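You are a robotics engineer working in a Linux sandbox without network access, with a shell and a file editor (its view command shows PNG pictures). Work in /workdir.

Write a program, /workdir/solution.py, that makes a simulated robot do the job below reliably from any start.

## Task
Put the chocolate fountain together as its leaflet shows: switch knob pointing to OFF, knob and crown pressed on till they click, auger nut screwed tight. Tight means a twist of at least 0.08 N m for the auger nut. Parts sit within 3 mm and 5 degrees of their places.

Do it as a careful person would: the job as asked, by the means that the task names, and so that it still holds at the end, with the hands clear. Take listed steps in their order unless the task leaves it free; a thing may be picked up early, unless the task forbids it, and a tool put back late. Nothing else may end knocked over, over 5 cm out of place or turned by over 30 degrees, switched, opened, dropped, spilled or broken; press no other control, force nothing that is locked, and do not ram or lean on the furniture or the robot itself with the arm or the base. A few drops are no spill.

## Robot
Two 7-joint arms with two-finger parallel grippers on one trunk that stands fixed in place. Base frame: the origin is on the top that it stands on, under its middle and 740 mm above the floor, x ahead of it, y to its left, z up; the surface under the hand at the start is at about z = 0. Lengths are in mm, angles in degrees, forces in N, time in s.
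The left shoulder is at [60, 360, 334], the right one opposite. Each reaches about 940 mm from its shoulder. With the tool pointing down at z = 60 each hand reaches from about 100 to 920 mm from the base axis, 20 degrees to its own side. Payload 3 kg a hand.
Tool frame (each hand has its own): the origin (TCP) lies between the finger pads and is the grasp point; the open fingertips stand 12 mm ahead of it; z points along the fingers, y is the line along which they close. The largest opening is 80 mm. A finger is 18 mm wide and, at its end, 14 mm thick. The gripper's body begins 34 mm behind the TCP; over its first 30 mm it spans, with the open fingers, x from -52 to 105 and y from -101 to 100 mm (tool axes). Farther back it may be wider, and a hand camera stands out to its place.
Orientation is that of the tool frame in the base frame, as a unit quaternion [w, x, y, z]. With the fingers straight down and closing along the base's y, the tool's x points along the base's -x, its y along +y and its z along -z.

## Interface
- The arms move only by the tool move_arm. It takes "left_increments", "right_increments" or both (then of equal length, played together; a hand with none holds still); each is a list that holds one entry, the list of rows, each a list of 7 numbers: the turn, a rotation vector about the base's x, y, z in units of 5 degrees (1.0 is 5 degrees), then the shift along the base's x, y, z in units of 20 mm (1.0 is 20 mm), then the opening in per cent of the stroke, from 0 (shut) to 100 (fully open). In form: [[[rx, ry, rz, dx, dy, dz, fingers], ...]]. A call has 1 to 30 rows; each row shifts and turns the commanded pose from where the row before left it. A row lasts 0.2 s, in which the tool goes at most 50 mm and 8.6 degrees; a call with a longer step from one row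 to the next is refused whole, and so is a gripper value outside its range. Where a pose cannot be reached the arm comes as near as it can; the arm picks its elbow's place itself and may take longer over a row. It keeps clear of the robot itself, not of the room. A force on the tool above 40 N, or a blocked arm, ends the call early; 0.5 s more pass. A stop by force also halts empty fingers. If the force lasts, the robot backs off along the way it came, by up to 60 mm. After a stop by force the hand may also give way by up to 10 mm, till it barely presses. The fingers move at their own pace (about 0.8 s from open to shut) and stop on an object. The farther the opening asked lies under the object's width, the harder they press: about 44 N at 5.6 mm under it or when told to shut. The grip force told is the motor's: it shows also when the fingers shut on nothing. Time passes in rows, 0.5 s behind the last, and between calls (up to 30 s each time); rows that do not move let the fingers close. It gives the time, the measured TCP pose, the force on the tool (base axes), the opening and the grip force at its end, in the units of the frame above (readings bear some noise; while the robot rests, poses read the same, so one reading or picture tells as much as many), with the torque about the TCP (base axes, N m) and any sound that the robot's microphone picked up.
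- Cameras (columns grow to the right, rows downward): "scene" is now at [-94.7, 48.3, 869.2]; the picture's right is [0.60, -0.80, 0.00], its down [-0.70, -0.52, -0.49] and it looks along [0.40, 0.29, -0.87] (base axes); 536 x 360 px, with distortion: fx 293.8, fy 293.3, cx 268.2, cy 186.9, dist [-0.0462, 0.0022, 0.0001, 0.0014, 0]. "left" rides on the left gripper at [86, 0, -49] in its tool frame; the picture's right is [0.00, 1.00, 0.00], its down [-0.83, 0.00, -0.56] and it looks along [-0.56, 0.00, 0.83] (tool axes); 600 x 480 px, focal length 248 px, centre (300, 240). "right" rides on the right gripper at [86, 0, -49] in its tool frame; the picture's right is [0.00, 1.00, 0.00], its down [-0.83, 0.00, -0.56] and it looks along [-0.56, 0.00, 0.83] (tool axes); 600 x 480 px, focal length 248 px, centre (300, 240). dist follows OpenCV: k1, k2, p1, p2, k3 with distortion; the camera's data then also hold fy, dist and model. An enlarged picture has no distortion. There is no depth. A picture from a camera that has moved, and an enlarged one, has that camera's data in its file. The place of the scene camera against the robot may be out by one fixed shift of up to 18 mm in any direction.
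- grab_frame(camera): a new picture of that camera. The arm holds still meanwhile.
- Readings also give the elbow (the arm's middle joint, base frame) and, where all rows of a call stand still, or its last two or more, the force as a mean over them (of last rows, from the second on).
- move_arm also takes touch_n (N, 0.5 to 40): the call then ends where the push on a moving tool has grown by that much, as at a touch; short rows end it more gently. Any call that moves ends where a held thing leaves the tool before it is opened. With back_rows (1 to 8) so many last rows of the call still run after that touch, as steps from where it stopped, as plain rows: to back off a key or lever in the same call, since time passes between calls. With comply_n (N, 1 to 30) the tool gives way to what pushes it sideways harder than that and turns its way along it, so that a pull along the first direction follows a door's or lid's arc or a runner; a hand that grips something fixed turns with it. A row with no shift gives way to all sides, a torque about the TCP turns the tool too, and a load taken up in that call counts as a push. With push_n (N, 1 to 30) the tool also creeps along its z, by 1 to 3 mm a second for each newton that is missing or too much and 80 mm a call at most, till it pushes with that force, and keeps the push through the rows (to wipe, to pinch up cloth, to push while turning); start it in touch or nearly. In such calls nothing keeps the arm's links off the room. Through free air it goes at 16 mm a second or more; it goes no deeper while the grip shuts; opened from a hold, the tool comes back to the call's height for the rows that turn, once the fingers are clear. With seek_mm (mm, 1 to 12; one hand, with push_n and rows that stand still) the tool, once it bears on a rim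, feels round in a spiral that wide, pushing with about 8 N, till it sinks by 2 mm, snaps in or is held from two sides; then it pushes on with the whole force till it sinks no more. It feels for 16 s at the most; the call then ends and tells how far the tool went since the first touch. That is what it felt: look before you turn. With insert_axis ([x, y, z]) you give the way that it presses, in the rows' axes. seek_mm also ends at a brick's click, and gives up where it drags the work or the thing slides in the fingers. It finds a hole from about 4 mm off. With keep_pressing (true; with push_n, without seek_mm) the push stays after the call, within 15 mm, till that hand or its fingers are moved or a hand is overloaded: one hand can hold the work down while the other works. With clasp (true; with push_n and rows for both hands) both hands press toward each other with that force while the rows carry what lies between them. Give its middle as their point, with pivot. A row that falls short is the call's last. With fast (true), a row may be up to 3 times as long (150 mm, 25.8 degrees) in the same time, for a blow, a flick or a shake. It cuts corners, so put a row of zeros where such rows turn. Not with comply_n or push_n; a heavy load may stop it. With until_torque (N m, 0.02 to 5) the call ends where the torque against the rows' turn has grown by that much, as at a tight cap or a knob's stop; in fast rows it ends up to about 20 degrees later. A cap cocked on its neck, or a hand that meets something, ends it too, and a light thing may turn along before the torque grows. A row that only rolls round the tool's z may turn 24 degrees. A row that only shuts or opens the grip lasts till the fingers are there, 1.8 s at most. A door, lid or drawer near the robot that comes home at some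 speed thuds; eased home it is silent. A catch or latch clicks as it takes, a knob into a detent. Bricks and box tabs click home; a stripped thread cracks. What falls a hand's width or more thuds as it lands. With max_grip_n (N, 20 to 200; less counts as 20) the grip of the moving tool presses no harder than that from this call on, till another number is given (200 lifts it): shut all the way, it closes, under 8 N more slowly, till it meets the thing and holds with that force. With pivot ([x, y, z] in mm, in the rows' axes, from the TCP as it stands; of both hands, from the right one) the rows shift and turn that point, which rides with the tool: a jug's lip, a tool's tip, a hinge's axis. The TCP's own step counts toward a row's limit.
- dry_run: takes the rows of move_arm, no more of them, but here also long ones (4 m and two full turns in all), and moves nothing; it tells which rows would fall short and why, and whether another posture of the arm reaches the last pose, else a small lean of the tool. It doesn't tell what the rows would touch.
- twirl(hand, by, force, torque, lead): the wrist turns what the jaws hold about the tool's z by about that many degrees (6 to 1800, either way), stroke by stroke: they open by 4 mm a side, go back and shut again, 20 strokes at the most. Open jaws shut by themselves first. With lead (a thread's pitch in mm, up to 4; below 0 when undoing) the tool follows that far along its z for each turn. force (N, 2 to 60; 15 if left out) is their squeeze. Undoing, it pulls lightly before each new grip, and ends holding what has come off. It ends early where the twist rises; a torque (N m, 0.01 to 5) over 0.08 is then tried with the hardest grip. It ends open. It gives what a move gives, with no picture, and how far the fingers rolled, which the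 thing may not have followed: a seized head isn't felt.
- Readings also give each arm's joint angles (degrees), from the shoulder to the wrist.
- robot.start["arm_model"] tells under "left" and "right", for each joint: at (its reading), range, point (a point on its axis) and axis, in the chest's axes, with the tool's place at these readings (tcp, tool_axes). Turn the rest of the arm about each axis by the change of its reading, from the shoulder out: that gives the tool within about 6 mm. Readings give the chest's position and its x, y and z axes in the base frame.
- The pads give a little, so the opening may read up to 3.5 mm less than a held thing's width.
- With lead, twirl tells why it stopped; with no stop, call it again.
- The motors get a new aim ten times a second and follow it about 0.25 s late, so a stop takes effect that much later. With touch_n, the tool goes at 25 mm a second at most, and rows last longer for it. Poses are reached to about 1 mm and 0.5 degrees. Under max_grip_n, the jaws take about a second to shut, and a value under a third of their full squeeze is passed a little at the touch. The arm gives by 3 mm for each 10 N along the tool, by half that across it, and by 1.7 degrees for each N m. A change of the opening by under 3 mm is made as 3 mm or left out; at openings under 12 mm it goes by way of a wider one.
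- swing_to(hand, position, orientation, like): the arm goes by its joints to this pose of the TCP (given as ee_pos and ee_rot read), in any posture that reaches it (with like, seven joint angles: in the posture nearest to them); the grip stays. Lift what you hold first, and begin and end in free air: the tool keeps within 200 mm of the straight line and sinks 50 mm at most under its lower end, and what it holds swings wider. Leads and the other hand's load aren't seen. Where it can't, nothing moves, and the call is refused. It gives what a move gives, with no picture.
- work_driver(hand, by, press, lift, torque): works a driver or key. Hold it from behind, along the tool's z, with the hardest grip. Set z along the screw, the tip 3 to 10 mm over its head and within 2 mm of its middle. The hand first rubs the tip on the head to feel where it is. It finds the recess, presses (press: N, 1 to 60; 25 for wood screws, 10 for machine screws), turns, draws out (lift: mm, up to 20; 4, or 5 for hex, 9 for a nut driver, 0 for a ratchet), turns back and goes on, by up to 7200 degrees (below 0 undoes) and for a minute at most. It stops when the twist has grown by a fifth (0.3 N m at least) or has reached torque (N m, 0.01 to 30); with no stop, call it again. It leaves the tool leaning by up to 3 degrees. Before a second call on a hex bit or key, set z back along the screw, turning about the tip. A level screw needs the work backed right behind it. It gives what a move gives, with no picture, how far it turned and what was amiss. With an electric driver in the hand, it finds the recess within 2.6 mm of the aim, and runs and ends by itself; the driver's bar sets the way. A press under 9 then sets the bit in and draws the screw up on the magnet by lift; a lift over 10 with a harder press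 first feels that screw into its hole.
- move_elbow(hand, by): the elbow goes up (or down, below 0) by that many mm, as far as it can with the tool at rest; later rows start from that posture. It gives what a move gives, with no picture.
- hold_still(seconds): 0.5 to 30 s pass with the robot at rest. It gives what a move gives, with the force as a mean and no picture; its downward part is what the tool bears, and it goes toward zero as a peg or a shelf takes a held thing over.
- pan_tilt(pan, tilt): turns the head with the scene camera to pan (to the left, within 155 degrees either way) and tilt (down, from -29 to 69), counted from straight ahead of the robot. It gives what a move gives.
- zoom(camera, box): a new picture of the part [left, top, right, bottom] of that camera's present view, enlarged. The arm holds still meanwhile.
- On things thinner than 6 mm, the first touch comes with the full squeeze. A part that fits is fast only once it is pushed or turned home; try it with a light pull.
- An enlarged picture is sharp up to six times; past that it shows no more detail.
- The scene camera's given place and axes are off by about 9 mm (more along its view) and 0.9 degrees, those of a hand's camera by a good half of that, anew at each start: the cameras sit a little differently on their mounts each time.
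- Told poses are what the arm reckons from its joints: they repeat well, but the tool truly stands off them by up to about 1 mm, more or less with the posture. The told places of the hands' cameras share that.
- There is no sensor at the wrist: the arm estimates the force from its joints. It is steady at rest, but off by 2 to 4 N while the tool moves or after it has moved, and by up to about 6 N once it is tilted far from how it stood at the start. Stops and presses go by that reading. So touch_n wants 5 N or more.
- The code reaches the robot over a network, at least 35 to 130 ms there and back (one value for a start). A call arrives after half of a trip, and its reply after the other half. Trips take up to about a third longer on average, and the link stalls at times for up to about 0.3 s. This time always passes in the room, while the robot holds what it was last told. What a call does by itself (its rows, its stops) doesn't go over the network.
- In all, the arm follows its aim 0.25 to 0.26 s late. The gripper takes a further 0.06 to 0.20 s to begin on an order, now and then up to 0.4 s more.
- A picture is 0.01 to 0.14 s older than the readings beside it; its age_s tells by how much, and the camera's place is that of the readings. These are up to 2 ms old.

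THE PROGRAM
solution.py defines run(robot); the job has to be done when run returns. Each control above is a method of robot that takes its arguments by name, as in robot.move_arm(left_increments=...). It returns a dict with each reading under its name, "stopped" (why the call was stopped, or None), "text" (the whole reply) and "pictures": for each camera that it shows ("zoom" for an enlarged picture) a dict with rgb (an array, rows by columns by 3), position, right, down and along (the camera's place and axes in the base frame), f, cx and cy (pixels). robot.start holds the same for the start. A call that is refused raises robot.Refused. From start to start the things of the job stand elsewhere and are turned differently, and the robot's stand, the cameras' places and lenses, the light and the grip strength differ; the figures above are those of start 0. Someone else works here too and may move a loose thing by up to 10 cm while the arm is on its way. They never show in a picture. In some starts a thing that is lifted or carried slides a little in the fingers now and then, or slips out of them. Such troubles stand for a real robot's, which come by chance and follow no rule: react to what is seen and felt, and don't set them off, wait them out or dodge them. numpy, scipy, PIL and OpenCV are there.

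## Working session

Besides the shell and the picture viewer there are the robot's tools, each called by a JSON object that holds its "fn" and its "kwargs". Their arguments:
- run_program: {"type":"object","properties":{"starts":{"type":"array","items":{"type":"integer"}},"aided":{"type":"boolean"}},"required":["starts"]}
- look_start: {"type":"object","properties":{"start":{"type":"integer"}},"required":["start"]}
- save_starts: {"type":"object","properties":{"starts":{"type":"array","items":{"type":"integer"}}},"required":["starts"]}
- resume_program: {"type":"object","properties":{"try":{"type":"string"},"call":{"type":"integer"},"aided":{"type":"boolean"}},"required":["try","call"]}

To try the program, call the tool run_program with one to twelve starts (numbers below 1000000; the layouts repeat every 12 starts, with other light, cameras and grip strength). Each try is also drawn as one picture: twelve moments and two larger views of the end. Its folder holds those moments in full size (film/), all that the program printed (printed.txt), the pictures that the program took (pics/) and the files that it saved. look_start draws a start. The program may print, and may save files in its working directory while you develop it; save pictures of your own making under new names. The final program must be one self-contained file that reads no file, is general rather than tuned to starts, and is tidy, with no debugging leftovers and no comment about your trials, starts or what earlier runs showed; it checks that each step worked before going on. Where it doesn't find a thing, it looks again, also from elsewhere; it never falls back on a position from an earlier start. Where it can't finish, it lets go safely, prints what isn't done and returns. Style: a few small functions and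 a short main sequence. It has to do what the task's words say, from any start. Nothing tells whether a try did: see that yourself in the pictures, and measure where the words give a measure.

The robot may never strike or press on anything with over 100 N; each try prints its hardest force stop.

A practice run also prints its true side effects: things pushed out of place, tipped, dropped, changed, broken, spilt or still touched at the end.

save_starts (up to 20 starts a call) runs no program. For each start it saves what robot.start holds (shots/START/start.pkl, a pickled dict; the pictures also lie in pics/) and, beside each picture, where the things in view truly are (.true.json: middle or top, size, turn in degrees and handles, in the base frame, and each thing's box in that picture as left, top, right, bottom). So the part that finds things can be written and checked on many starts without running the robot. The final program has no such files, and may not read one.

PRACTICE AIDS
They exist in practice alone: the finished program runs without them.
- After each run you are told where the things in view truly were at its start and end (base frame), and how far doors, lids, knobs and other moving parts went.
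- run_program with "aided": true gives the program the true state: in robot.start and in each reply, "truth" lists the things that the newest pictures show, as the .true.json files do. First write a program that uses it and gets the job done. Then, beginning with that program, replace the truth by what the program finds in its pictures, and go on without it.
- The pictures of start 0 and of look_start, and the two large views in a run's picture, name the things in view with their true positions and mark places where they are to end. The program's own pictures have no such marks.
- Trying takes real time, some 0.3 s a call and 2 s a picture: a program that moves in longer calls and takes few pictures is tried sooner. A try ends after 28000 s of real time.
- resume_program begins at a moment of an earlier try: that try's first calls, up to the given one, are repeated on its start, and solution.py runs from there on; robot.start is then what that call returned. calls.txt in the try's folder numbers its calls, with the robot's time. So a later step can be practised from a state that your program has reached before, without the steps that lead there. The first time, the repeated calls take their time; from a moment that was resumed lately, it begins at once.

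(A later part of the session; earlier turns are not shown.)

View /workdir/dev/s194.png

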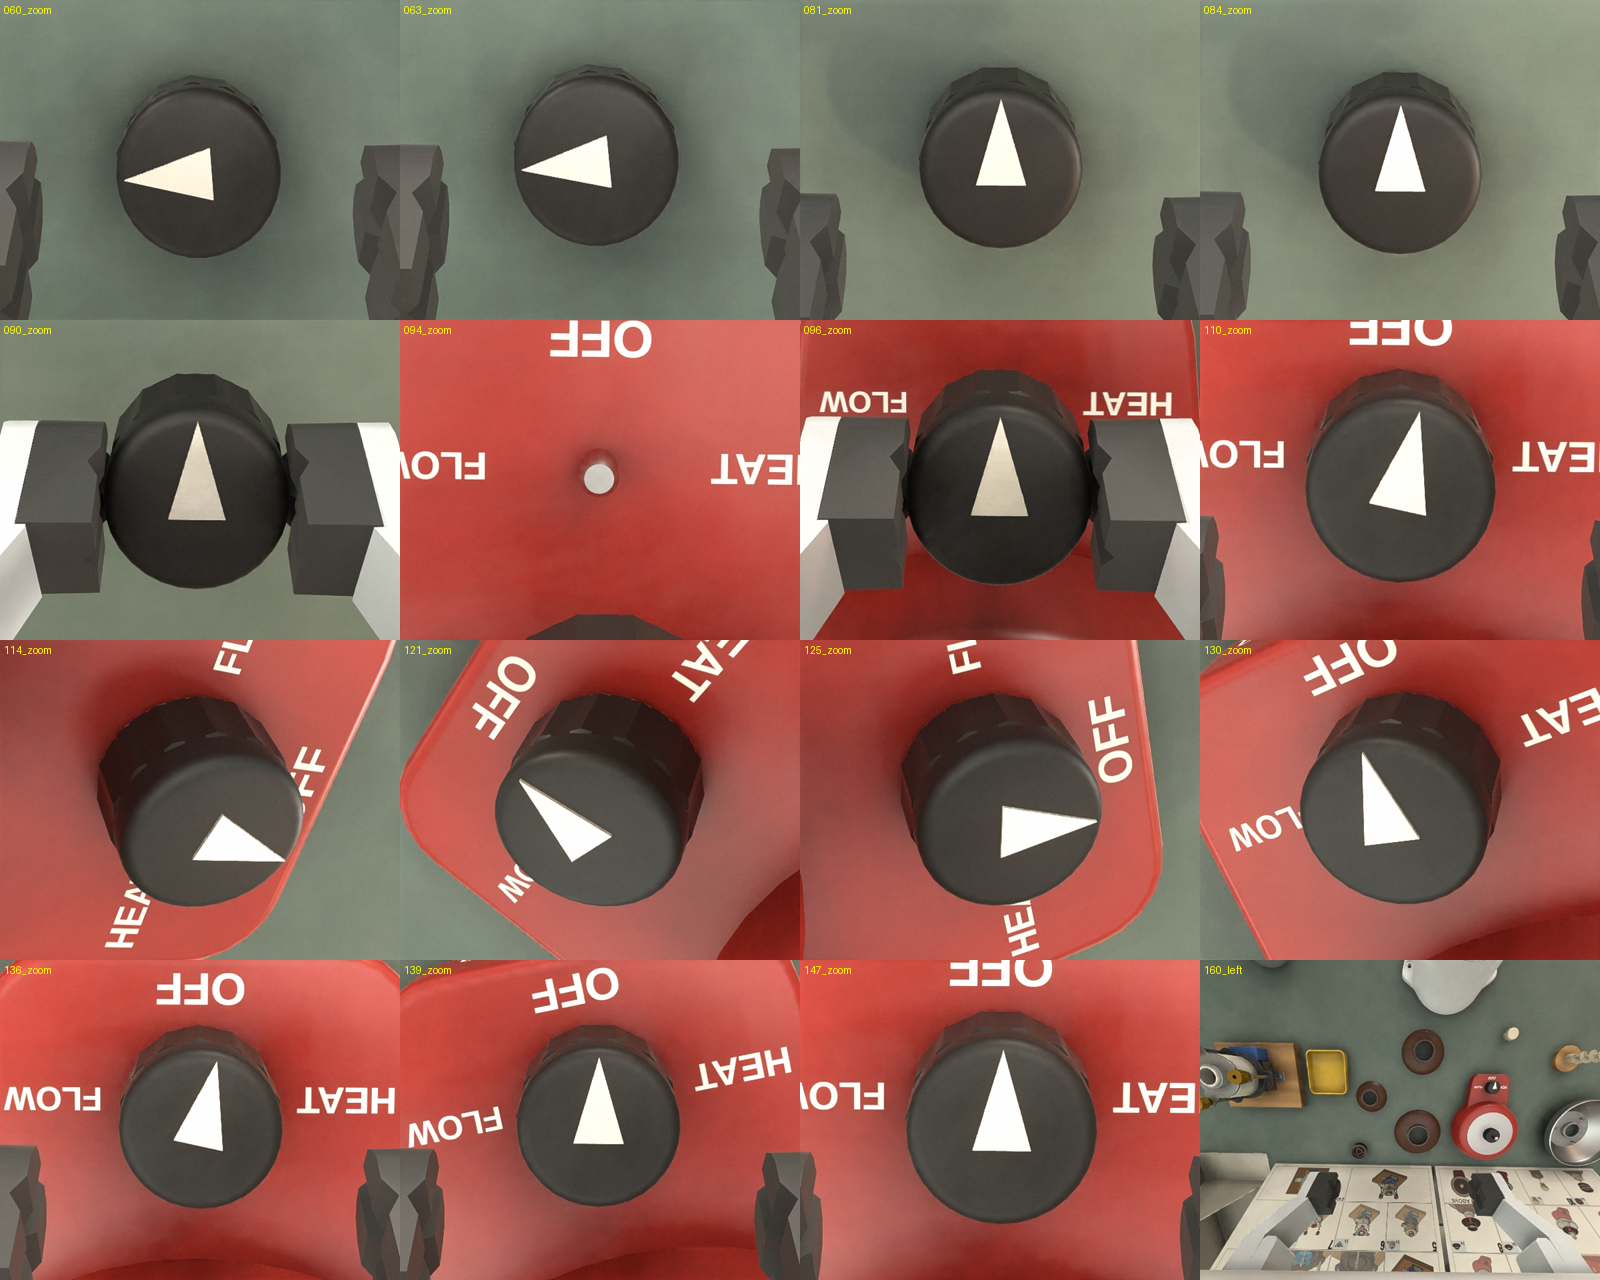

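View /workdir/dev/s201.png

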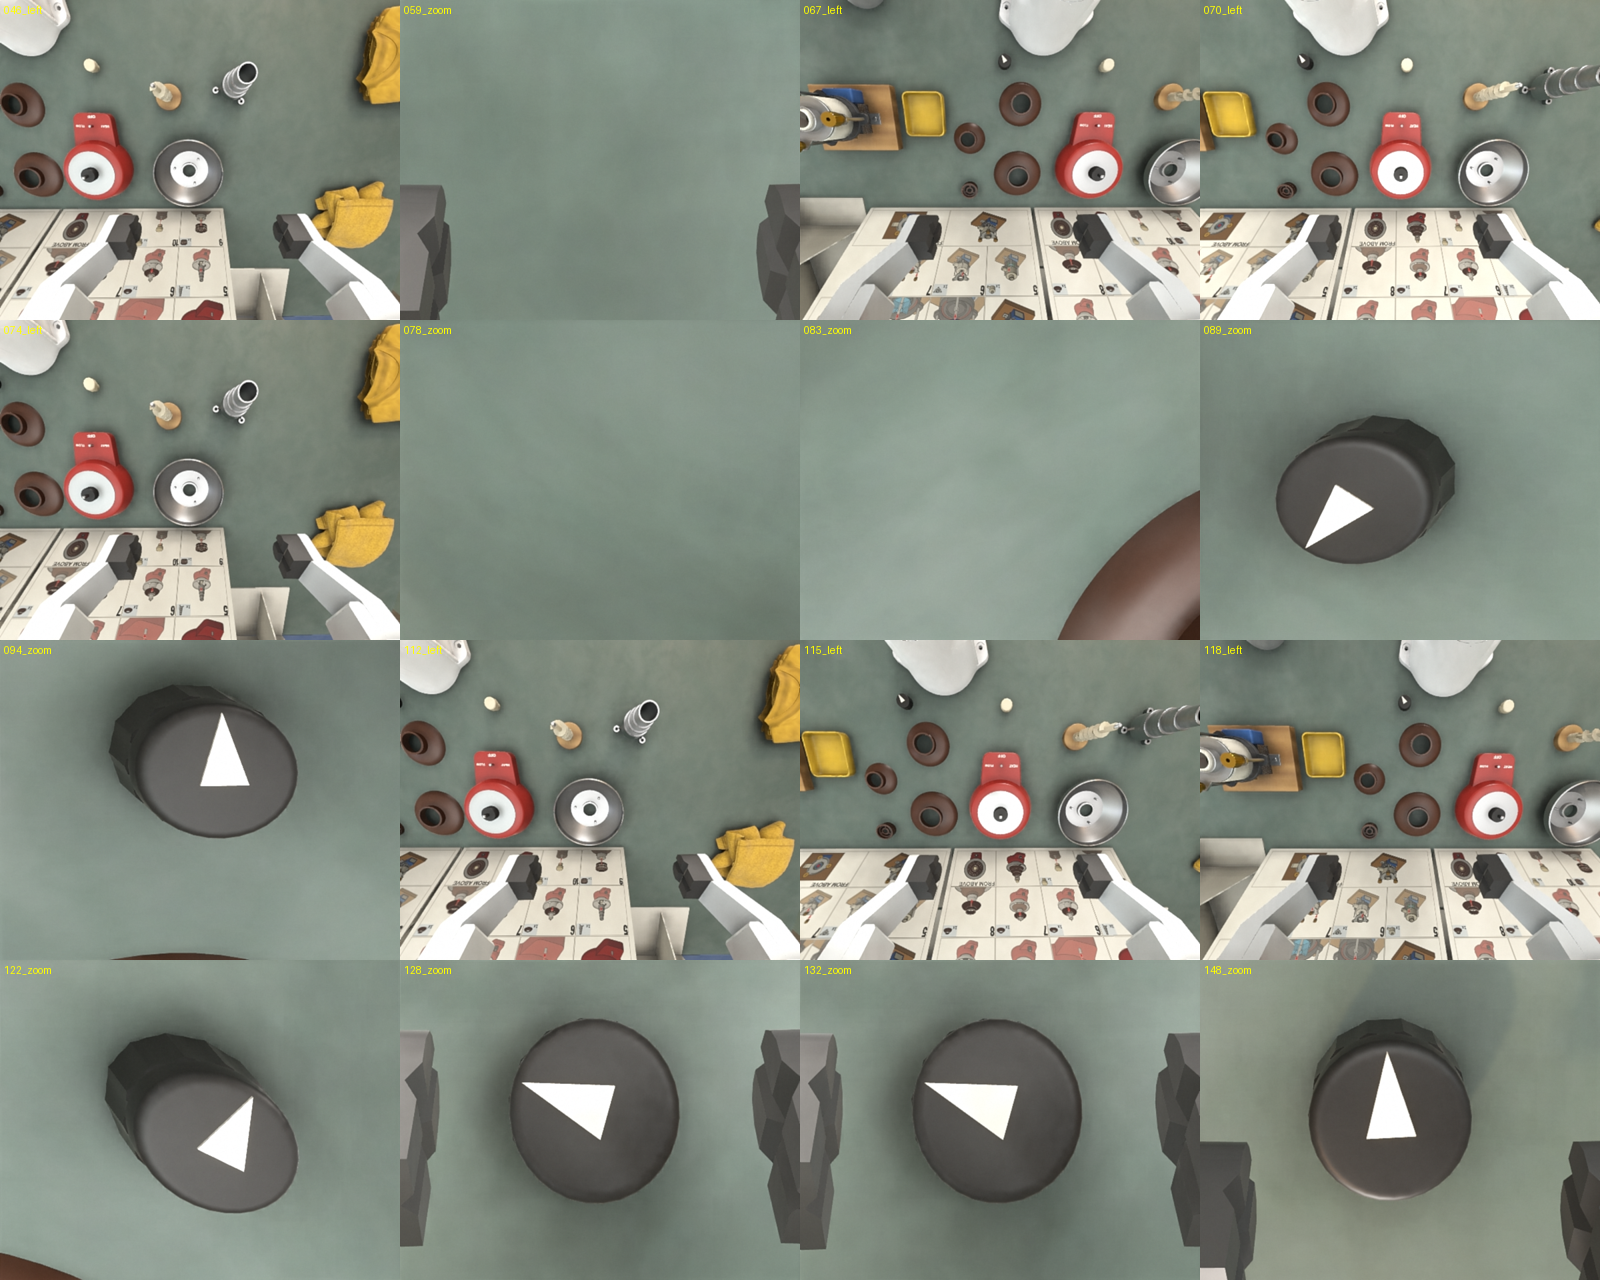

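```bash
cd /workdir && cat src/3_arm.py
```

```text
# ---------------------------------------------------------------- an arm

HAND = np.array([[0, y, z, r] for y in (-80, -40, 0, 40, 80) for z, r in ((-56, 23), (-85, 29))]      # as balls
                + [[x, side * y, z, r] for side in (-1, 1) for x, y, z, r in
                   ((0, 88, -47, 14), (-34, 14, -66, 22), (92, 10, -56, 18), (0, 65, -125, 26))]
                + [[58, 0, -78, 12], [0, 0, -130, 46], [0, 0, -180, 48], [0, 0, -235, 48]], float)
EASY = 0, 0, 0, 140, 0, 40, 0       # a plain posture, with the elbow up
PALM = 34.                  # how far the palm lies behind the TCP
PEDESTAL = (97, 102), (135, 87), (300, 64)       # height and radius of what the hand must avoid at an arm's foot
LEAFLETS = 488., 54.        # the leaflets' stands: x of their foot, and their slope
BRINK = 340.                # beyond this x the hand has little room between the fountain and the leaflets
NEIGHBOUR = 15., 140.       # the next job's things lie right of this y and are up to this high


def finger_balls(opening):
    return [[0, side * (opening / 2 + y), z, r] for side in (-1, 1) for y, z, r in ((8, 3, 10), (13, -20, 12))]


class Arm:
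    """One arm: its readings, its kinematics, and its simple moves."""

    def __init__(self, robot, side):
        self.robot, self.side = robot, side
        model, chest = robot.start['arm_model'][side], np.array(robot.start['chest position'])
        self.zero, self.limits = np.array(model['at']), np.array(model['range'])
        self.points, self.axes = np.array(model['point']) + chest, np.array(model['axis'])
        self.tool = shift(*model['tcp'] + chest)
        self.tool[:3, :3] = Rotation.from_matrix(np.transpose(model['tool_axes'])).as_matrix()
        self.clicked = False
        self.read(robot.start)
        self.aim, self.opening = self.pose, 80.
        self.mount = inv(self.pose) @ camera_pose(robot.start['pictures'][side])
        self.correction = np.eye(4)     # from the camera's told pose to its true one
        self.part, self.held = None, None       # what the hand holds, and its pose in the tool frame

    def read(self, reply):
        w, x, y, z = reply[self.side + '_ee_rot']
        self.pose = shift(*reply[self.side + '_ee_pos'])
        self.pose[:3, :3] = Rotation.from_quat([x, y, z, w]).as_matrix()
        self.joints = np.array(reply[self.side + '_joint angles'])
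        self.force = np.array(reply[self.side + '_wrist_force'])
        self.gap = reply[self.side + '_finger_gap']
        self.clicked |= any(sound in (reply.get('heard') or '') for sound in ('snap', 'click'))
        return reply

    def links(self, postures):
        """For each posture: the tool's pose, and a point on each joint's axis and its direction."""
        link = np.tile(np.eye(4), (len(postures), 1, 1))
        points, axes = [], []
        for point, axis, angles in zip(self.points, self.axes, (postures - self.zero).T):
            points.append(apply(link, point[None])[:, 0])
            axes.append(link[:, :3, :3] @ axis)
            link = link @ shift(*point) @ nudges(np.outer(angles, [0, 0, 0, *axis])) @ shift(*-point)
        return link @ self.tool, np.stack(points, 1), np.stack(axes, 1)

    def guess(self, poses):
        """The plain posture with the first joint turned toward each pose and the last one rolled to it."""
        postures = np.tile(np.array(EASY, float), (len(poses), 1))
        now, wanted = ((pose[:, :2, 3] - self.points[0, :2]) @ [1, 1j] for pose in (self.links(postures)[0], poses))
        postures[:, 0] += np.angle(wanted / now, deg=True) * self.axes[0, 2]
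        roll = yaw_of((inv(self.links(postures)[0]) @ poses).transpose(1, 2, 0))
        postures[:, 6] += roll * np.sign(self.axes[6] @ self.tool[:3, 2])
        middle = self.limits.mean(1)
        return (postures - middle + 180) % 360 + middle - 180

    def solve(self, poses, postures, rounds=35):
        """Inverse kinematics from these starting postures; also tells which of them arrived."""
        low, high = self.limits[:, 0] + 3, self.limits[:, 1] - 3
        for _ in range(rounds):
            tools, points, axes = self.links(postures)
            offset, spin = difference(tools, poses)
            error = np.c_[offset / 200, np.radians(spin)]
            slopes = np.concatenate([np.cross(axes, tools[:, None, :3, 3] - points) / 200, axes], 2)
            for _ in range(2):
                stiffness = slopes.transpose(0, 2, 1) @ slopes + 1e-3 * np.eye(6)
                step = np.degrees(slopes @ np.linalg.solve(stiffness, error[..., None]))[..., 0]
                slopes[np.where(step < 0, postures <= low, postures >= high)] = 0
            step *= 25 / np.maximum(25, np.abs(step).max(1, keepdims=True))
            postures = np.clip(postures + step, low, high)
        return postures, norm(error, axis=1) < 2e-3

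    def balls(self, postures, ignore=()):
        """The arm as balls (x, y, z, radius): its fixed end, and its wrist, hand, fingers and load."""
        tools, points, axes = self.links(postures)
        shoulder, elbow, wrist = points[:, 0], points[:, 3], points[:, 5]
        forearm = axes[:, 4] * np.sign(np.sum(axes[:, 4] * (elbow - wrist), 1, keepdims=True))
        upper = [(shoulder, 60), (shoulder - [0, 0, 70], 60)]
        upper += [(shoulder + side * 72 * axes[:, 1], 60) for side in (-1, 1)]
        upper += [(shoulder + share * (elbow - shoulder), 66) for share in (0.35, 0.7)]
        upper += [(elbow + side * 50 * axes[:, 3], 60) for side in (-1, 1)]
        lower = [(wrist + along * forearm, 58) for along in (0, 90, 180, 270)]
        lower += [(wrist + side * 60 * axes[:, 5], 48) for side in (-1, 1)]
        carried = finger_balls(self.opening)
        if self.part and self.part not in ignore:
            size = min(self.part.radius, self.part.height / 2)
            rim = [(*polar(self.part.radius - size, a), z) for a in range(0, 360, 45)
                   for z in np.linspace(size, self.part.height - size, 3)]
            carried += [[*point, size] for point in apply(self.held, np.unique(np.round(rim), axis=0))]
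        hand = np.r_[HAND, carried]

        def stack(balls):
            return np.stack([np.c_[centre, np.full(len(centre), radius)] for centre, radius in balls], 1)
        on_tool = np.dstack([apply(tools, hand[:, :3]), np.tile(hand[:, 3], (len(tools), 1))])
        return stack(upper), np.concatenate([stack(lower), on_tool], 1)

    def rows(self, path, speed=0):
        """The rows that lead through these poses; without a speed, one long row for each."""
        rows = []
        for start, end, speed in zip([self.aim, *path], path, np.broadcast_to(speed, len(path))):
            offset, spin = difference(start, end)
            count = int(np.ceil(max(1, 5 * norm(offset) / speed, norm(spin) / min(8.4, speed / 8)))) if speed else 1
            rows += [[*(spin / count / 5).tolist(), *(offset / count / 20).tolist(), self.opening / 0.8]] * count
        return rows

    def move(self, *path, speed=120., **options):
        """Go straight from pose to pose; returns the last reply."""
        rows = self.rows(path, speed)
        for first in range(0, len(rows), 30):
            reply = self.read(self.robot.move_arm(**{self.side + '_increments': [rows[first:first + 30]]}, **options))
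            if reply['stopped']:
                self.aim = self.pose
                if self.part and 'left the tool' in reply['stopped']:
                    part, self.part = self.part, None
                    raise Stuck(f'the {part.name} slipped out of the fingers')
                return reply
        lag = np.concatenate(difference(np.eye(4), inv(path[-1]) @ self.pose))
        self.aim = path[-1] @ nudges(lag * 0.4 * (norm(self.force) < 6))      # in free air, learn from the readings
        return reply

    def can_move(self, *path):
        try:
            return 'short' not in self.robot.dry_run(**{self.side + '_increments': [self.rows(path)]})['text']
        except self.robot.Refused:
            return False

    def fingers(self, opening, **options):
        self.opening = float(opening)
        return self.move(self.aim, **options)


# ---------------------------------------------------------------- planning

def ball_gaps(these, those):
    """For each posture, the least distance between two sets of balls."""
    distances = norm(these[:, :, None, :3] - those[:, None, :, :3], axis=3)
    return (distances - these[:, :, None, 3] - those[:, None, :, 3]).min((1, 2))


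def off_leaflets(points):
    """How far these points lie in front of the leaflets."""
    foot, slope = LEAFLETS[0], np.radians(LEAFLETS[1])
    return np.maximum((foot - points[..., 0]) * np.sin(slope) + points[..., 2] * np.cos(slope), points[..., 2] - 280)


def clearance(cell, arm, postures, ignore=()):
    """For each posture, how far the arm and its load stay from each other thing, and how high above the table."""
    upper, lower = arm.balls(postures, ignore)
    x, y, z, radius = np.moveaxis(lower, 2, 0)
    gaps = [off_leaflets(lower), np.maximum(y - NEIGHBOUR[0], z - NEIGHBOUR[1]),
            np.where(np.arange(z.shape[1]) < len(HAND) + 6, z - 4, np.inf)]      # fingers and load may touch the table
    posts = [(0, 0, 900, 60)] + [(*each.points[0, :2], *step) for each in (cell.left, cell.right) for step in PEDESTAL]
    gaps += [np.hypot(np.maximum(np.hypot(x - px, y - py) - size, 0), np.maximum(z - top, 0))
             for px, py, top, size in posts]
    gaps += [part.distances(pose, lower[..., :3]).min(2) for part, pose in cell.where.items() if part not in ignore]
    other = cell.left if arm is cell.right else cell.right
    own = [ball_gaps(lower[:, 4:], upper[:, :4]),
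           ball_gaps(np.concatenate([upper, lower], 1), np.concatenate(other.balls(other.joints[None], ignore), 1))]
    return np.r_[(np.array(gaps) - radius).min(2), own].T, (z - radius).min(1)


def plan(cell, arm, options, ignore=(), bias=0.):
    """Rank options, each a chain of tool poses that the arm is to pass.

    Returns (cost, index of the option, posture at its first pose) for those that are possible, best first.
    """
    if not len(options):
        return []
    options = np.array(options)
    which, cost = np.arange(len(options)), np.zeros(len(options)) + bias
    postures = arm.guess(options[:, -1])
    for step in reversed(range(options.shape[1])):
        postures, arrived = arm.solve(options[which, step], postures, 25)
        gap = np.concatenate([clearance(cell, arm, some, ignore)[0].min(1)
                              for some in np.array_split(postures, len(postures) // 150 + 1)])
        slack = np.minimum(postures - arm.limits[:, 0], arm.limits[:, 1] - postures).min(1)
        cost += [3, 15, 6] @ np.maximum(0, [30 - gap, 10 - gap, 10 - slack]) / options.shape[1]
        good = arrived & (gap > 2) & np.isfinite(cost) & (np.abs(postures[:, [2, 4]]) < [30, 70]).all(1)
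        postures, cost, which = postures[good], cost[good], which[good]
        if not good.any():
            return []
    cost += 0.15 * np.abs(postures - arm.joints).max(1) + np.abs(postures[:, [2, 4]]) @ [0.5, 0.2]
    return [(cost[i], which[i], postures[i]) for i in np.argsort(cost)]


def least_costs(cell, arm, groups, ignore=(), bias=0.):
    """For each of these equally large groups of chains, the cost of its best chain."""
    costs = np.full(len(groups), np.inf)
    for cost, index, _ in plan(cell, arm, [chain for group in groups for chain in group], ignore, bias)[::-1]:
        costs[index // len(groups[0])] = cost
    return costs


def risk_meter(cell, arm, ends):
    """A function that rates postures on a way between these ends: best clear of things, and with a load low."""
    def risks(postures):
        gaps, lowest = clearance(cell, arm, postures)
        tools = arm.links(postures)[0]
        possible = (gaps > least).all(1) & (lowest > 5) & (tools[:, 2, 2] < flattest)
        closeness = np.maximum(0, 1 - gaps.min(1, keepdims=True) / [45, 30]) ** 2 @ [3, 15]
        if arm.part:
            exposure = np.abs(lowest - 35) / 150 + np.maximum(0, tools[:, 0, 3] - BRINK) / 50
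        else:
            exposure = 0.4 * np.maximum(0, 1 - lowest / 150)
        return np.where(possible, 0.1 + closeness + exposure, np.inf)

    least = np.minimum(8, clearance(cell, arm, ends)[0].min(0) - 1.5)
    flattest = max(-0.45, *arm.links(ends)[0][:, 2, 2] + 0.15)
    return risks


def stations(cell, arm, ends):
    """Random postures about the straight way between these ends."""
    postures = ends[0] + cell.rng.uniform(0, 1, (130, 1)).round(1) * (ends[1] - ends[0])
    tools = arm.links(postures)[0]
    tools[:, :3, 3] += cell.rng.uniform([-90, -90, 0], [120, 90, 250], (130, 3)) * cell.rng.uniform(0.2, 1.2, (130, 1))
    tools[:45, 2, 3] = arm.links(ends)[0][:, 2, 3].min()
    postures = arm.solve(tools, postures, 6)[0]
    postures[:, 3] = np.minimum(postures[:, 3], max(165, *ends[:, 3]))
    return postures


def route(cell, arm, goal):
    """Postures that lead to `goal` at the least risk, or None: a lazy roadmap search."""
    ends = np.array([arm.joints, goal])
    risks, nodes = risk_meter(cell, arm, ends), np.r_[ends, stations(cell, arm, ends)]
    places, risk = arm.links(nodes)[0][:, :3, 3], risks(nodes)
    turning = np.abs(nodes[:, None] - nodes).max(2) + 20
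    spans = norm(places[:, None] - places, axis=2) + 1
    costs = turning + spans * ((risk[:, None] + risk) / 2 + spans / 250)       # guesses, till a leg has been checked
    costs[0, 1], known = turning[0, 1], set()
    while len(known) < 600:
        lengths, before = dijkstra(costs, indices=0, return_predecessors=True)
        if np.isinf(lengths[1]):
            break
        path = [1]
        while path[0]:
            path.insert(0, before[path[0]])
        legs = list(zip(path, path[1:]))
        if known.issuperset(legs):
            step = max(6.5, sum(turning[leg] for leg in legs) / 22)
            return np.concatenate([np.linspace(nodes[a], nodes[b], int((turning[a, b] - 20) / step) + 2)[1:]
                                   for a, b in legs])
        for a, b in set(legs) - known:
            postures = np.linspace(nodes[a], nodes[b], 12 + int(turning[a, b] / 5 + spans[a, b] / 25))
            length = norm(np.diff(arm.links(postures)[0][:, :3, 3], axis=0), axis=1).sum() + 1
            costs[a, b] = turning[a, b] + length * risks(postures).mean()
        known.update(legs)
    return None


def reach(cell, arm, options, ignore=(), bias=0.):
    """Go by a clear way to the first pose of the best of these chains (see plan); returns which chain it is."""
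    for _, index, posture in (plan(cell, arm, options, ignore, bias) * 3)[:8]:
        way, chain = route(cell, arm, posture), options[index]
        if way is not None and arm.can_move(*(path := arm.links(way)[0][:-1]), *chain):
            speeds = np.clip(6 * clearance(cell, arm, np.r_[way, way[-1:]])[0].min(1), 100, 240)
            if arm.move(*path, chain[0], chain[0], speed=speeds)['stopped']:
                raise Stuck(f'the {arm.side} arm was stopped on its way')
            return index
    raise OutOfReach(f'the {arm.side} arm cannot reach the place')
```

```bash
cd /workdir && cat dev/t59.py; echo ------; cat dev/t63.py | head -70; ls dev
```

```text
# planner-only walk through the job on made-up layouts: python3 t59.py SEED0 N
from mock import *
from prog import *
import prog, os
import importlib.util
names = {'base': 'fountain base', 'basin': 'steel basin'}
def tp(T, part):
    t = T[names.get(part.name, part.name)]; x, y, z = t['centre']
    if part is BASE: return shift(x, y) @ turn(z=t['yaw'] - 90) @ shift(-27.5)
    return shift(x, y, t['foot_top_z'][0]) @ turn(z=t['yaw'] - 90) @ shift(9. * (part is TOWER))
def full_truth(k):
    T = truth(k)
    m = pickle.load(open('/workdir/runs/' + {0: '009_start0'}.get(k, f'010_start{k + 12}') + '/meta.pkl', 'rb'))
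    m = m['meta'] if isinstance(m, dict) else m
    for e in m[:3]:
        t = e.get('truth') or []
        for thing in (t['things'] if isinstance(t, dict) else t): T.setdefault(thing['name'], thing)
    return T
ALL = [full_truth(k) for k in range(12)]
prog.examine = lambda *a, **k: None
prog.check_hold = lambda *a: None
prog.calibrate = lambda cell, arm: cell.place_base(cell.where[BASE])
def fingers(s, o, **k):
    s.gap = s.opening - 13 if o == 0 else o; s.opening = o
Arm.fingers = fingers
_reach = prog.reach
LOG = []
def reach(cell, arm, options, *a, **k):
    i = _reach(cell, arm, options, *a, **k); LOG.append(f'{arm.side[0] * (arm.side == "right")}{180 - tilt_of(arm.pose):.0f}'); return i
prog.reach = reach
def find(cell, arm, part):
    arm.opening = 80; _reach(cell, arm, [[LOOKOUTS[1]]])
    if tilt_of(cell.where[part]) <= part.steady + 1: cell.where[part] = upright(cell.where[part], cell.where[part][2, 3] * (part is AUGER))
prog.find = find
class Bare:
    def off_tint(s, spots, radius, *a):
        return np.where((spots[:, 0] > 20 + radius) & (spots[:, 1] < 920 - radius) & (norm(spots[:, :2] - [255, 100], axis=1) > radius + 50), 0., 1.)[:, None]
def discs(part, pose):
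    if part is BASE: return [(pose[:2, 3], 75), ((pose @ shift(88))[:2, 3], 44)]
    return [(pose[:2, 3], 28 if part is AUGER else part.radius)]
def fits(where, part, pose, gap):
    for p, r in discs(part, pose):
        if p[0] + r > 486 - 6 or norm(p - [60, 360]) - r < 100 or norm(p - [255, 100]) - r < 50 or p[1] - r < 110: return False
        for o, op in where.items():
            if o is not part and any(norm(p - q) < r + s + gap for q, s in discs(o, op)): return False
    return True
def layout(seed):
    rng = np.random.default_rng(seed); where = {}
    for part in (BASE, BASIN, LARGE, MEDIUM, SMALL, TOWER, AUGER, CROWN, KNOB, NUT):
        for _ in range(300):
            pose = shift(*rng.normal(0, 2 if part is BASIN else 12, 2)) @ tp(ALL[rng.integers(12)], part) @ turn(z=rng.normal(0, 2 if part is BASE else 20))
            if fits(where, part, pose, 8): break
        where[part] = pose
    moved = ''
    if rng.uniform() < 0.8:
        part = [BASE, BASE, BASE, *STEPS][rng.integers(12)]
        for _ in range(50):
            pose = shift(*polar(rng.uniform(30, 100), rng.uniform(0, 360))) @ where[part]
            if fits(where, part, pose, 10): where[part] = pose; moved = f'moved {part.name} to {pose[:2, 3].round()}'; break
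    return where, moved
def setup(seed):
    r = Mock(0); r.verbose = False; r.state['stopped'] = None; c = Cell(r); c.views = [Bare()]
    c.where, moved = layout(seed); c.place_base(c.where[BASE]); c.where[STAND] = c.where[AUGER] @ shift(z=-12)
    park(c, c.right); _reach(c, c.left, [[LOOKOUTS[0]]])
    return c, moved
if __name__ == '__main__':
  for seed in range(int(sys.argv[1]), int(sys.argv[1]) + int(sys.argv[2])):
    c, moved = setup(seed); arm = c.left; t0 = time.time(); out = []; b0 = c.where[BASE][:2, 3].copy()
    try:
        part = BASE; make_room(c, arm)
        for part in STEPS:
            for other in STEPS[2:]:
                if BASIN not in c.mounted and hemmed_in(c, arm, other):
                    out.append(f'aside {other.name} {c.where[other][:2, 3].round()}')
                    try: move_aside(c, arm, other)
                    except Stuck as e: out.append('ASIDEFAIL')
            LOG.clear(); at = c.where[part][:2, 3].round()
            find(c, arm, part); fetch(c, arm, part); feed(c, arm); release(c, arm)
            c.where[part] = c.seat(part); c.mounted.append(part)
            if any('r' in l for l in LOG): out.append('right ' + part.name)
        res = 'OK'
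    except Stuck as e:
        res = f'FAIL {part.name} {at if part is not BASE else ""}: {e} {LOG}'
    print(seed, res, 'base', b0.round(), c.where[BASE][:2, 3].round(), moved, out, f'{time.time() - t0:.0f}s', flush=True)
------
# share of real fallen poses (turned about the fountain) that can be gripped: t63.py SHARD
from t31 import *
pool=pickle.load(open('pool.pkl','rb'))
def make(entry,angle=0):
    run,name,pose,scene,dist,mid=entry
    r=Mock(0); r.verbose=False; r.state['stopped']=None; c=Cell(r); part=BY[name]
    c.where={BY[k]:v for k,v in scene.items()}; c.mounted=FIXED+STEPS[:STEPS.index(part)]
    if any(p not in c.where for p in c.mounted): return None
    b=shift(*c.where[BASE][:2,3]); pose=b@turn(z=angle)@inv(b)@pose
    if tilt_of(pose)<3: pose=upright(pose,pose[2,3])
    if angle:
        loose={p:v for p,v in c.where.items() if p not in c.mounted or p in (KNOB,SHAFT)}
        pts=apply(pose,part.rims); nose=apply(inv(c.where[BASE]),pts)
        if gaps_to(loose,pts).min()<1 or off_leaflets(pts).min()<0 or ((norm(nose[:,:2]-[88,0],axis=1)<44)&(nose[:,2]<26)).any(): return None
    c.where[part]=pose
    for arm in c.left,c.right:
        q=arm.solve(PARKING[arm.side][None],arm.guess(PARKING[arm.side][None]))[0][0]; arm.read(r.put(arm.side,PARKING[arm.side],q)); arm.aim=arm.pose
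    return c,part
def can_pick(c,part):
    pose=c.where[part]; lift=way_out(c,part)
    choices=[moving_grips(part)] if tilt_of(pose)<30 else []
    choices+=[rescuing_grips(part,pose,h,s) for s in (0,4) for h in part.handles]+([level_grips(part,pose)] if part in (KNOB,CROWN,NUT) else [])
    for arm in c.left,c.right:
        for i,g in enumerate(choices):
            arm.opening=g.width+12
            ch=[approach(part,pose,h) for h in g.holds]
            if plan(c,arm,[[a,b,lift@b] for a,b in ch],[part]): return arm.side[0]+str(i)
        arm.opening=80
    return None
if __name__=='__main__':
    out=[]
    for k,e in list(enumerate(pool))[int(sys.argv[1])::2]:
        if e[4]<15 and tilt_of(e[2])<5: continue
        on=e[5][2]>60
        for angle in (range(0,360,60) if on else range(0,360,120) if e[4]<140 else [0]):
            m=make(e,angle)
            if m: out.append((k,angle,e[1],on,e[4],(m[0].where[m[1]]@shift(z=m[1].height/2))[:3,3],tilt_of(e[2]),can_pick(*m)))
    pickle.dump(out,open(f'/tmp/pick{sys.argv[1]}.pkl','wb'))
base.py
bench.py
bench2.py
bench3.py
bench4.py
build.sh
cases.pkl
ck.txt
dbg.py
dims.py
dims2.py
e1.py
e2.py
e3.py
e4.py
e5.py
e6.py
ed.py
final_zooms.png
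g1.py
g2.py
geo.py
kin.py
log.sh
mock.py
mont.py
off.py
pinch.pkl
pool.pkl
prog.py
rec.py
rec.sh
ref.pkl
refit.py
resume.txt
s194.png
s201.png
show.py
src_040
src_041
src_042
src_048
src_049
src_052
src_058
src_061
src_066
src_swing_backup
t1.py
t10.py
t11.py
t12.py
t13.py
t14.py
t15.py
t2.py
t20.py
t21.py
t22.py
t23.py
t24.py
t25.py
t26.py
t27.py
t28.py
t3.py
t30.py
t31.py
t32.py
t33.py
t34.py
t35.py
t36.py
t37.py
t38.py
t39.py
t4.py
t40.py
t41.py
t42.py
t43.py
t44.py
t45.py
t46.py
t47.py
t5.py
t50.py
t51.py
t52.py
t53.py
t54.py
t55.py
t56.py
t57.py
t58.py
t59.py
t6.py
t60.py
t61.py
t62.py
t63.py
t64.py
t65.py
t7.py
t8.py
t9.py
trial.py
vstat.py
x1.py
x10.py
x11.py
x12.py
x13.py
x14.py
x15.py
x16.py
x2.py
x3.py
x4.py
x5.py
x6.py
x7.py
x8.py
x9.py
```

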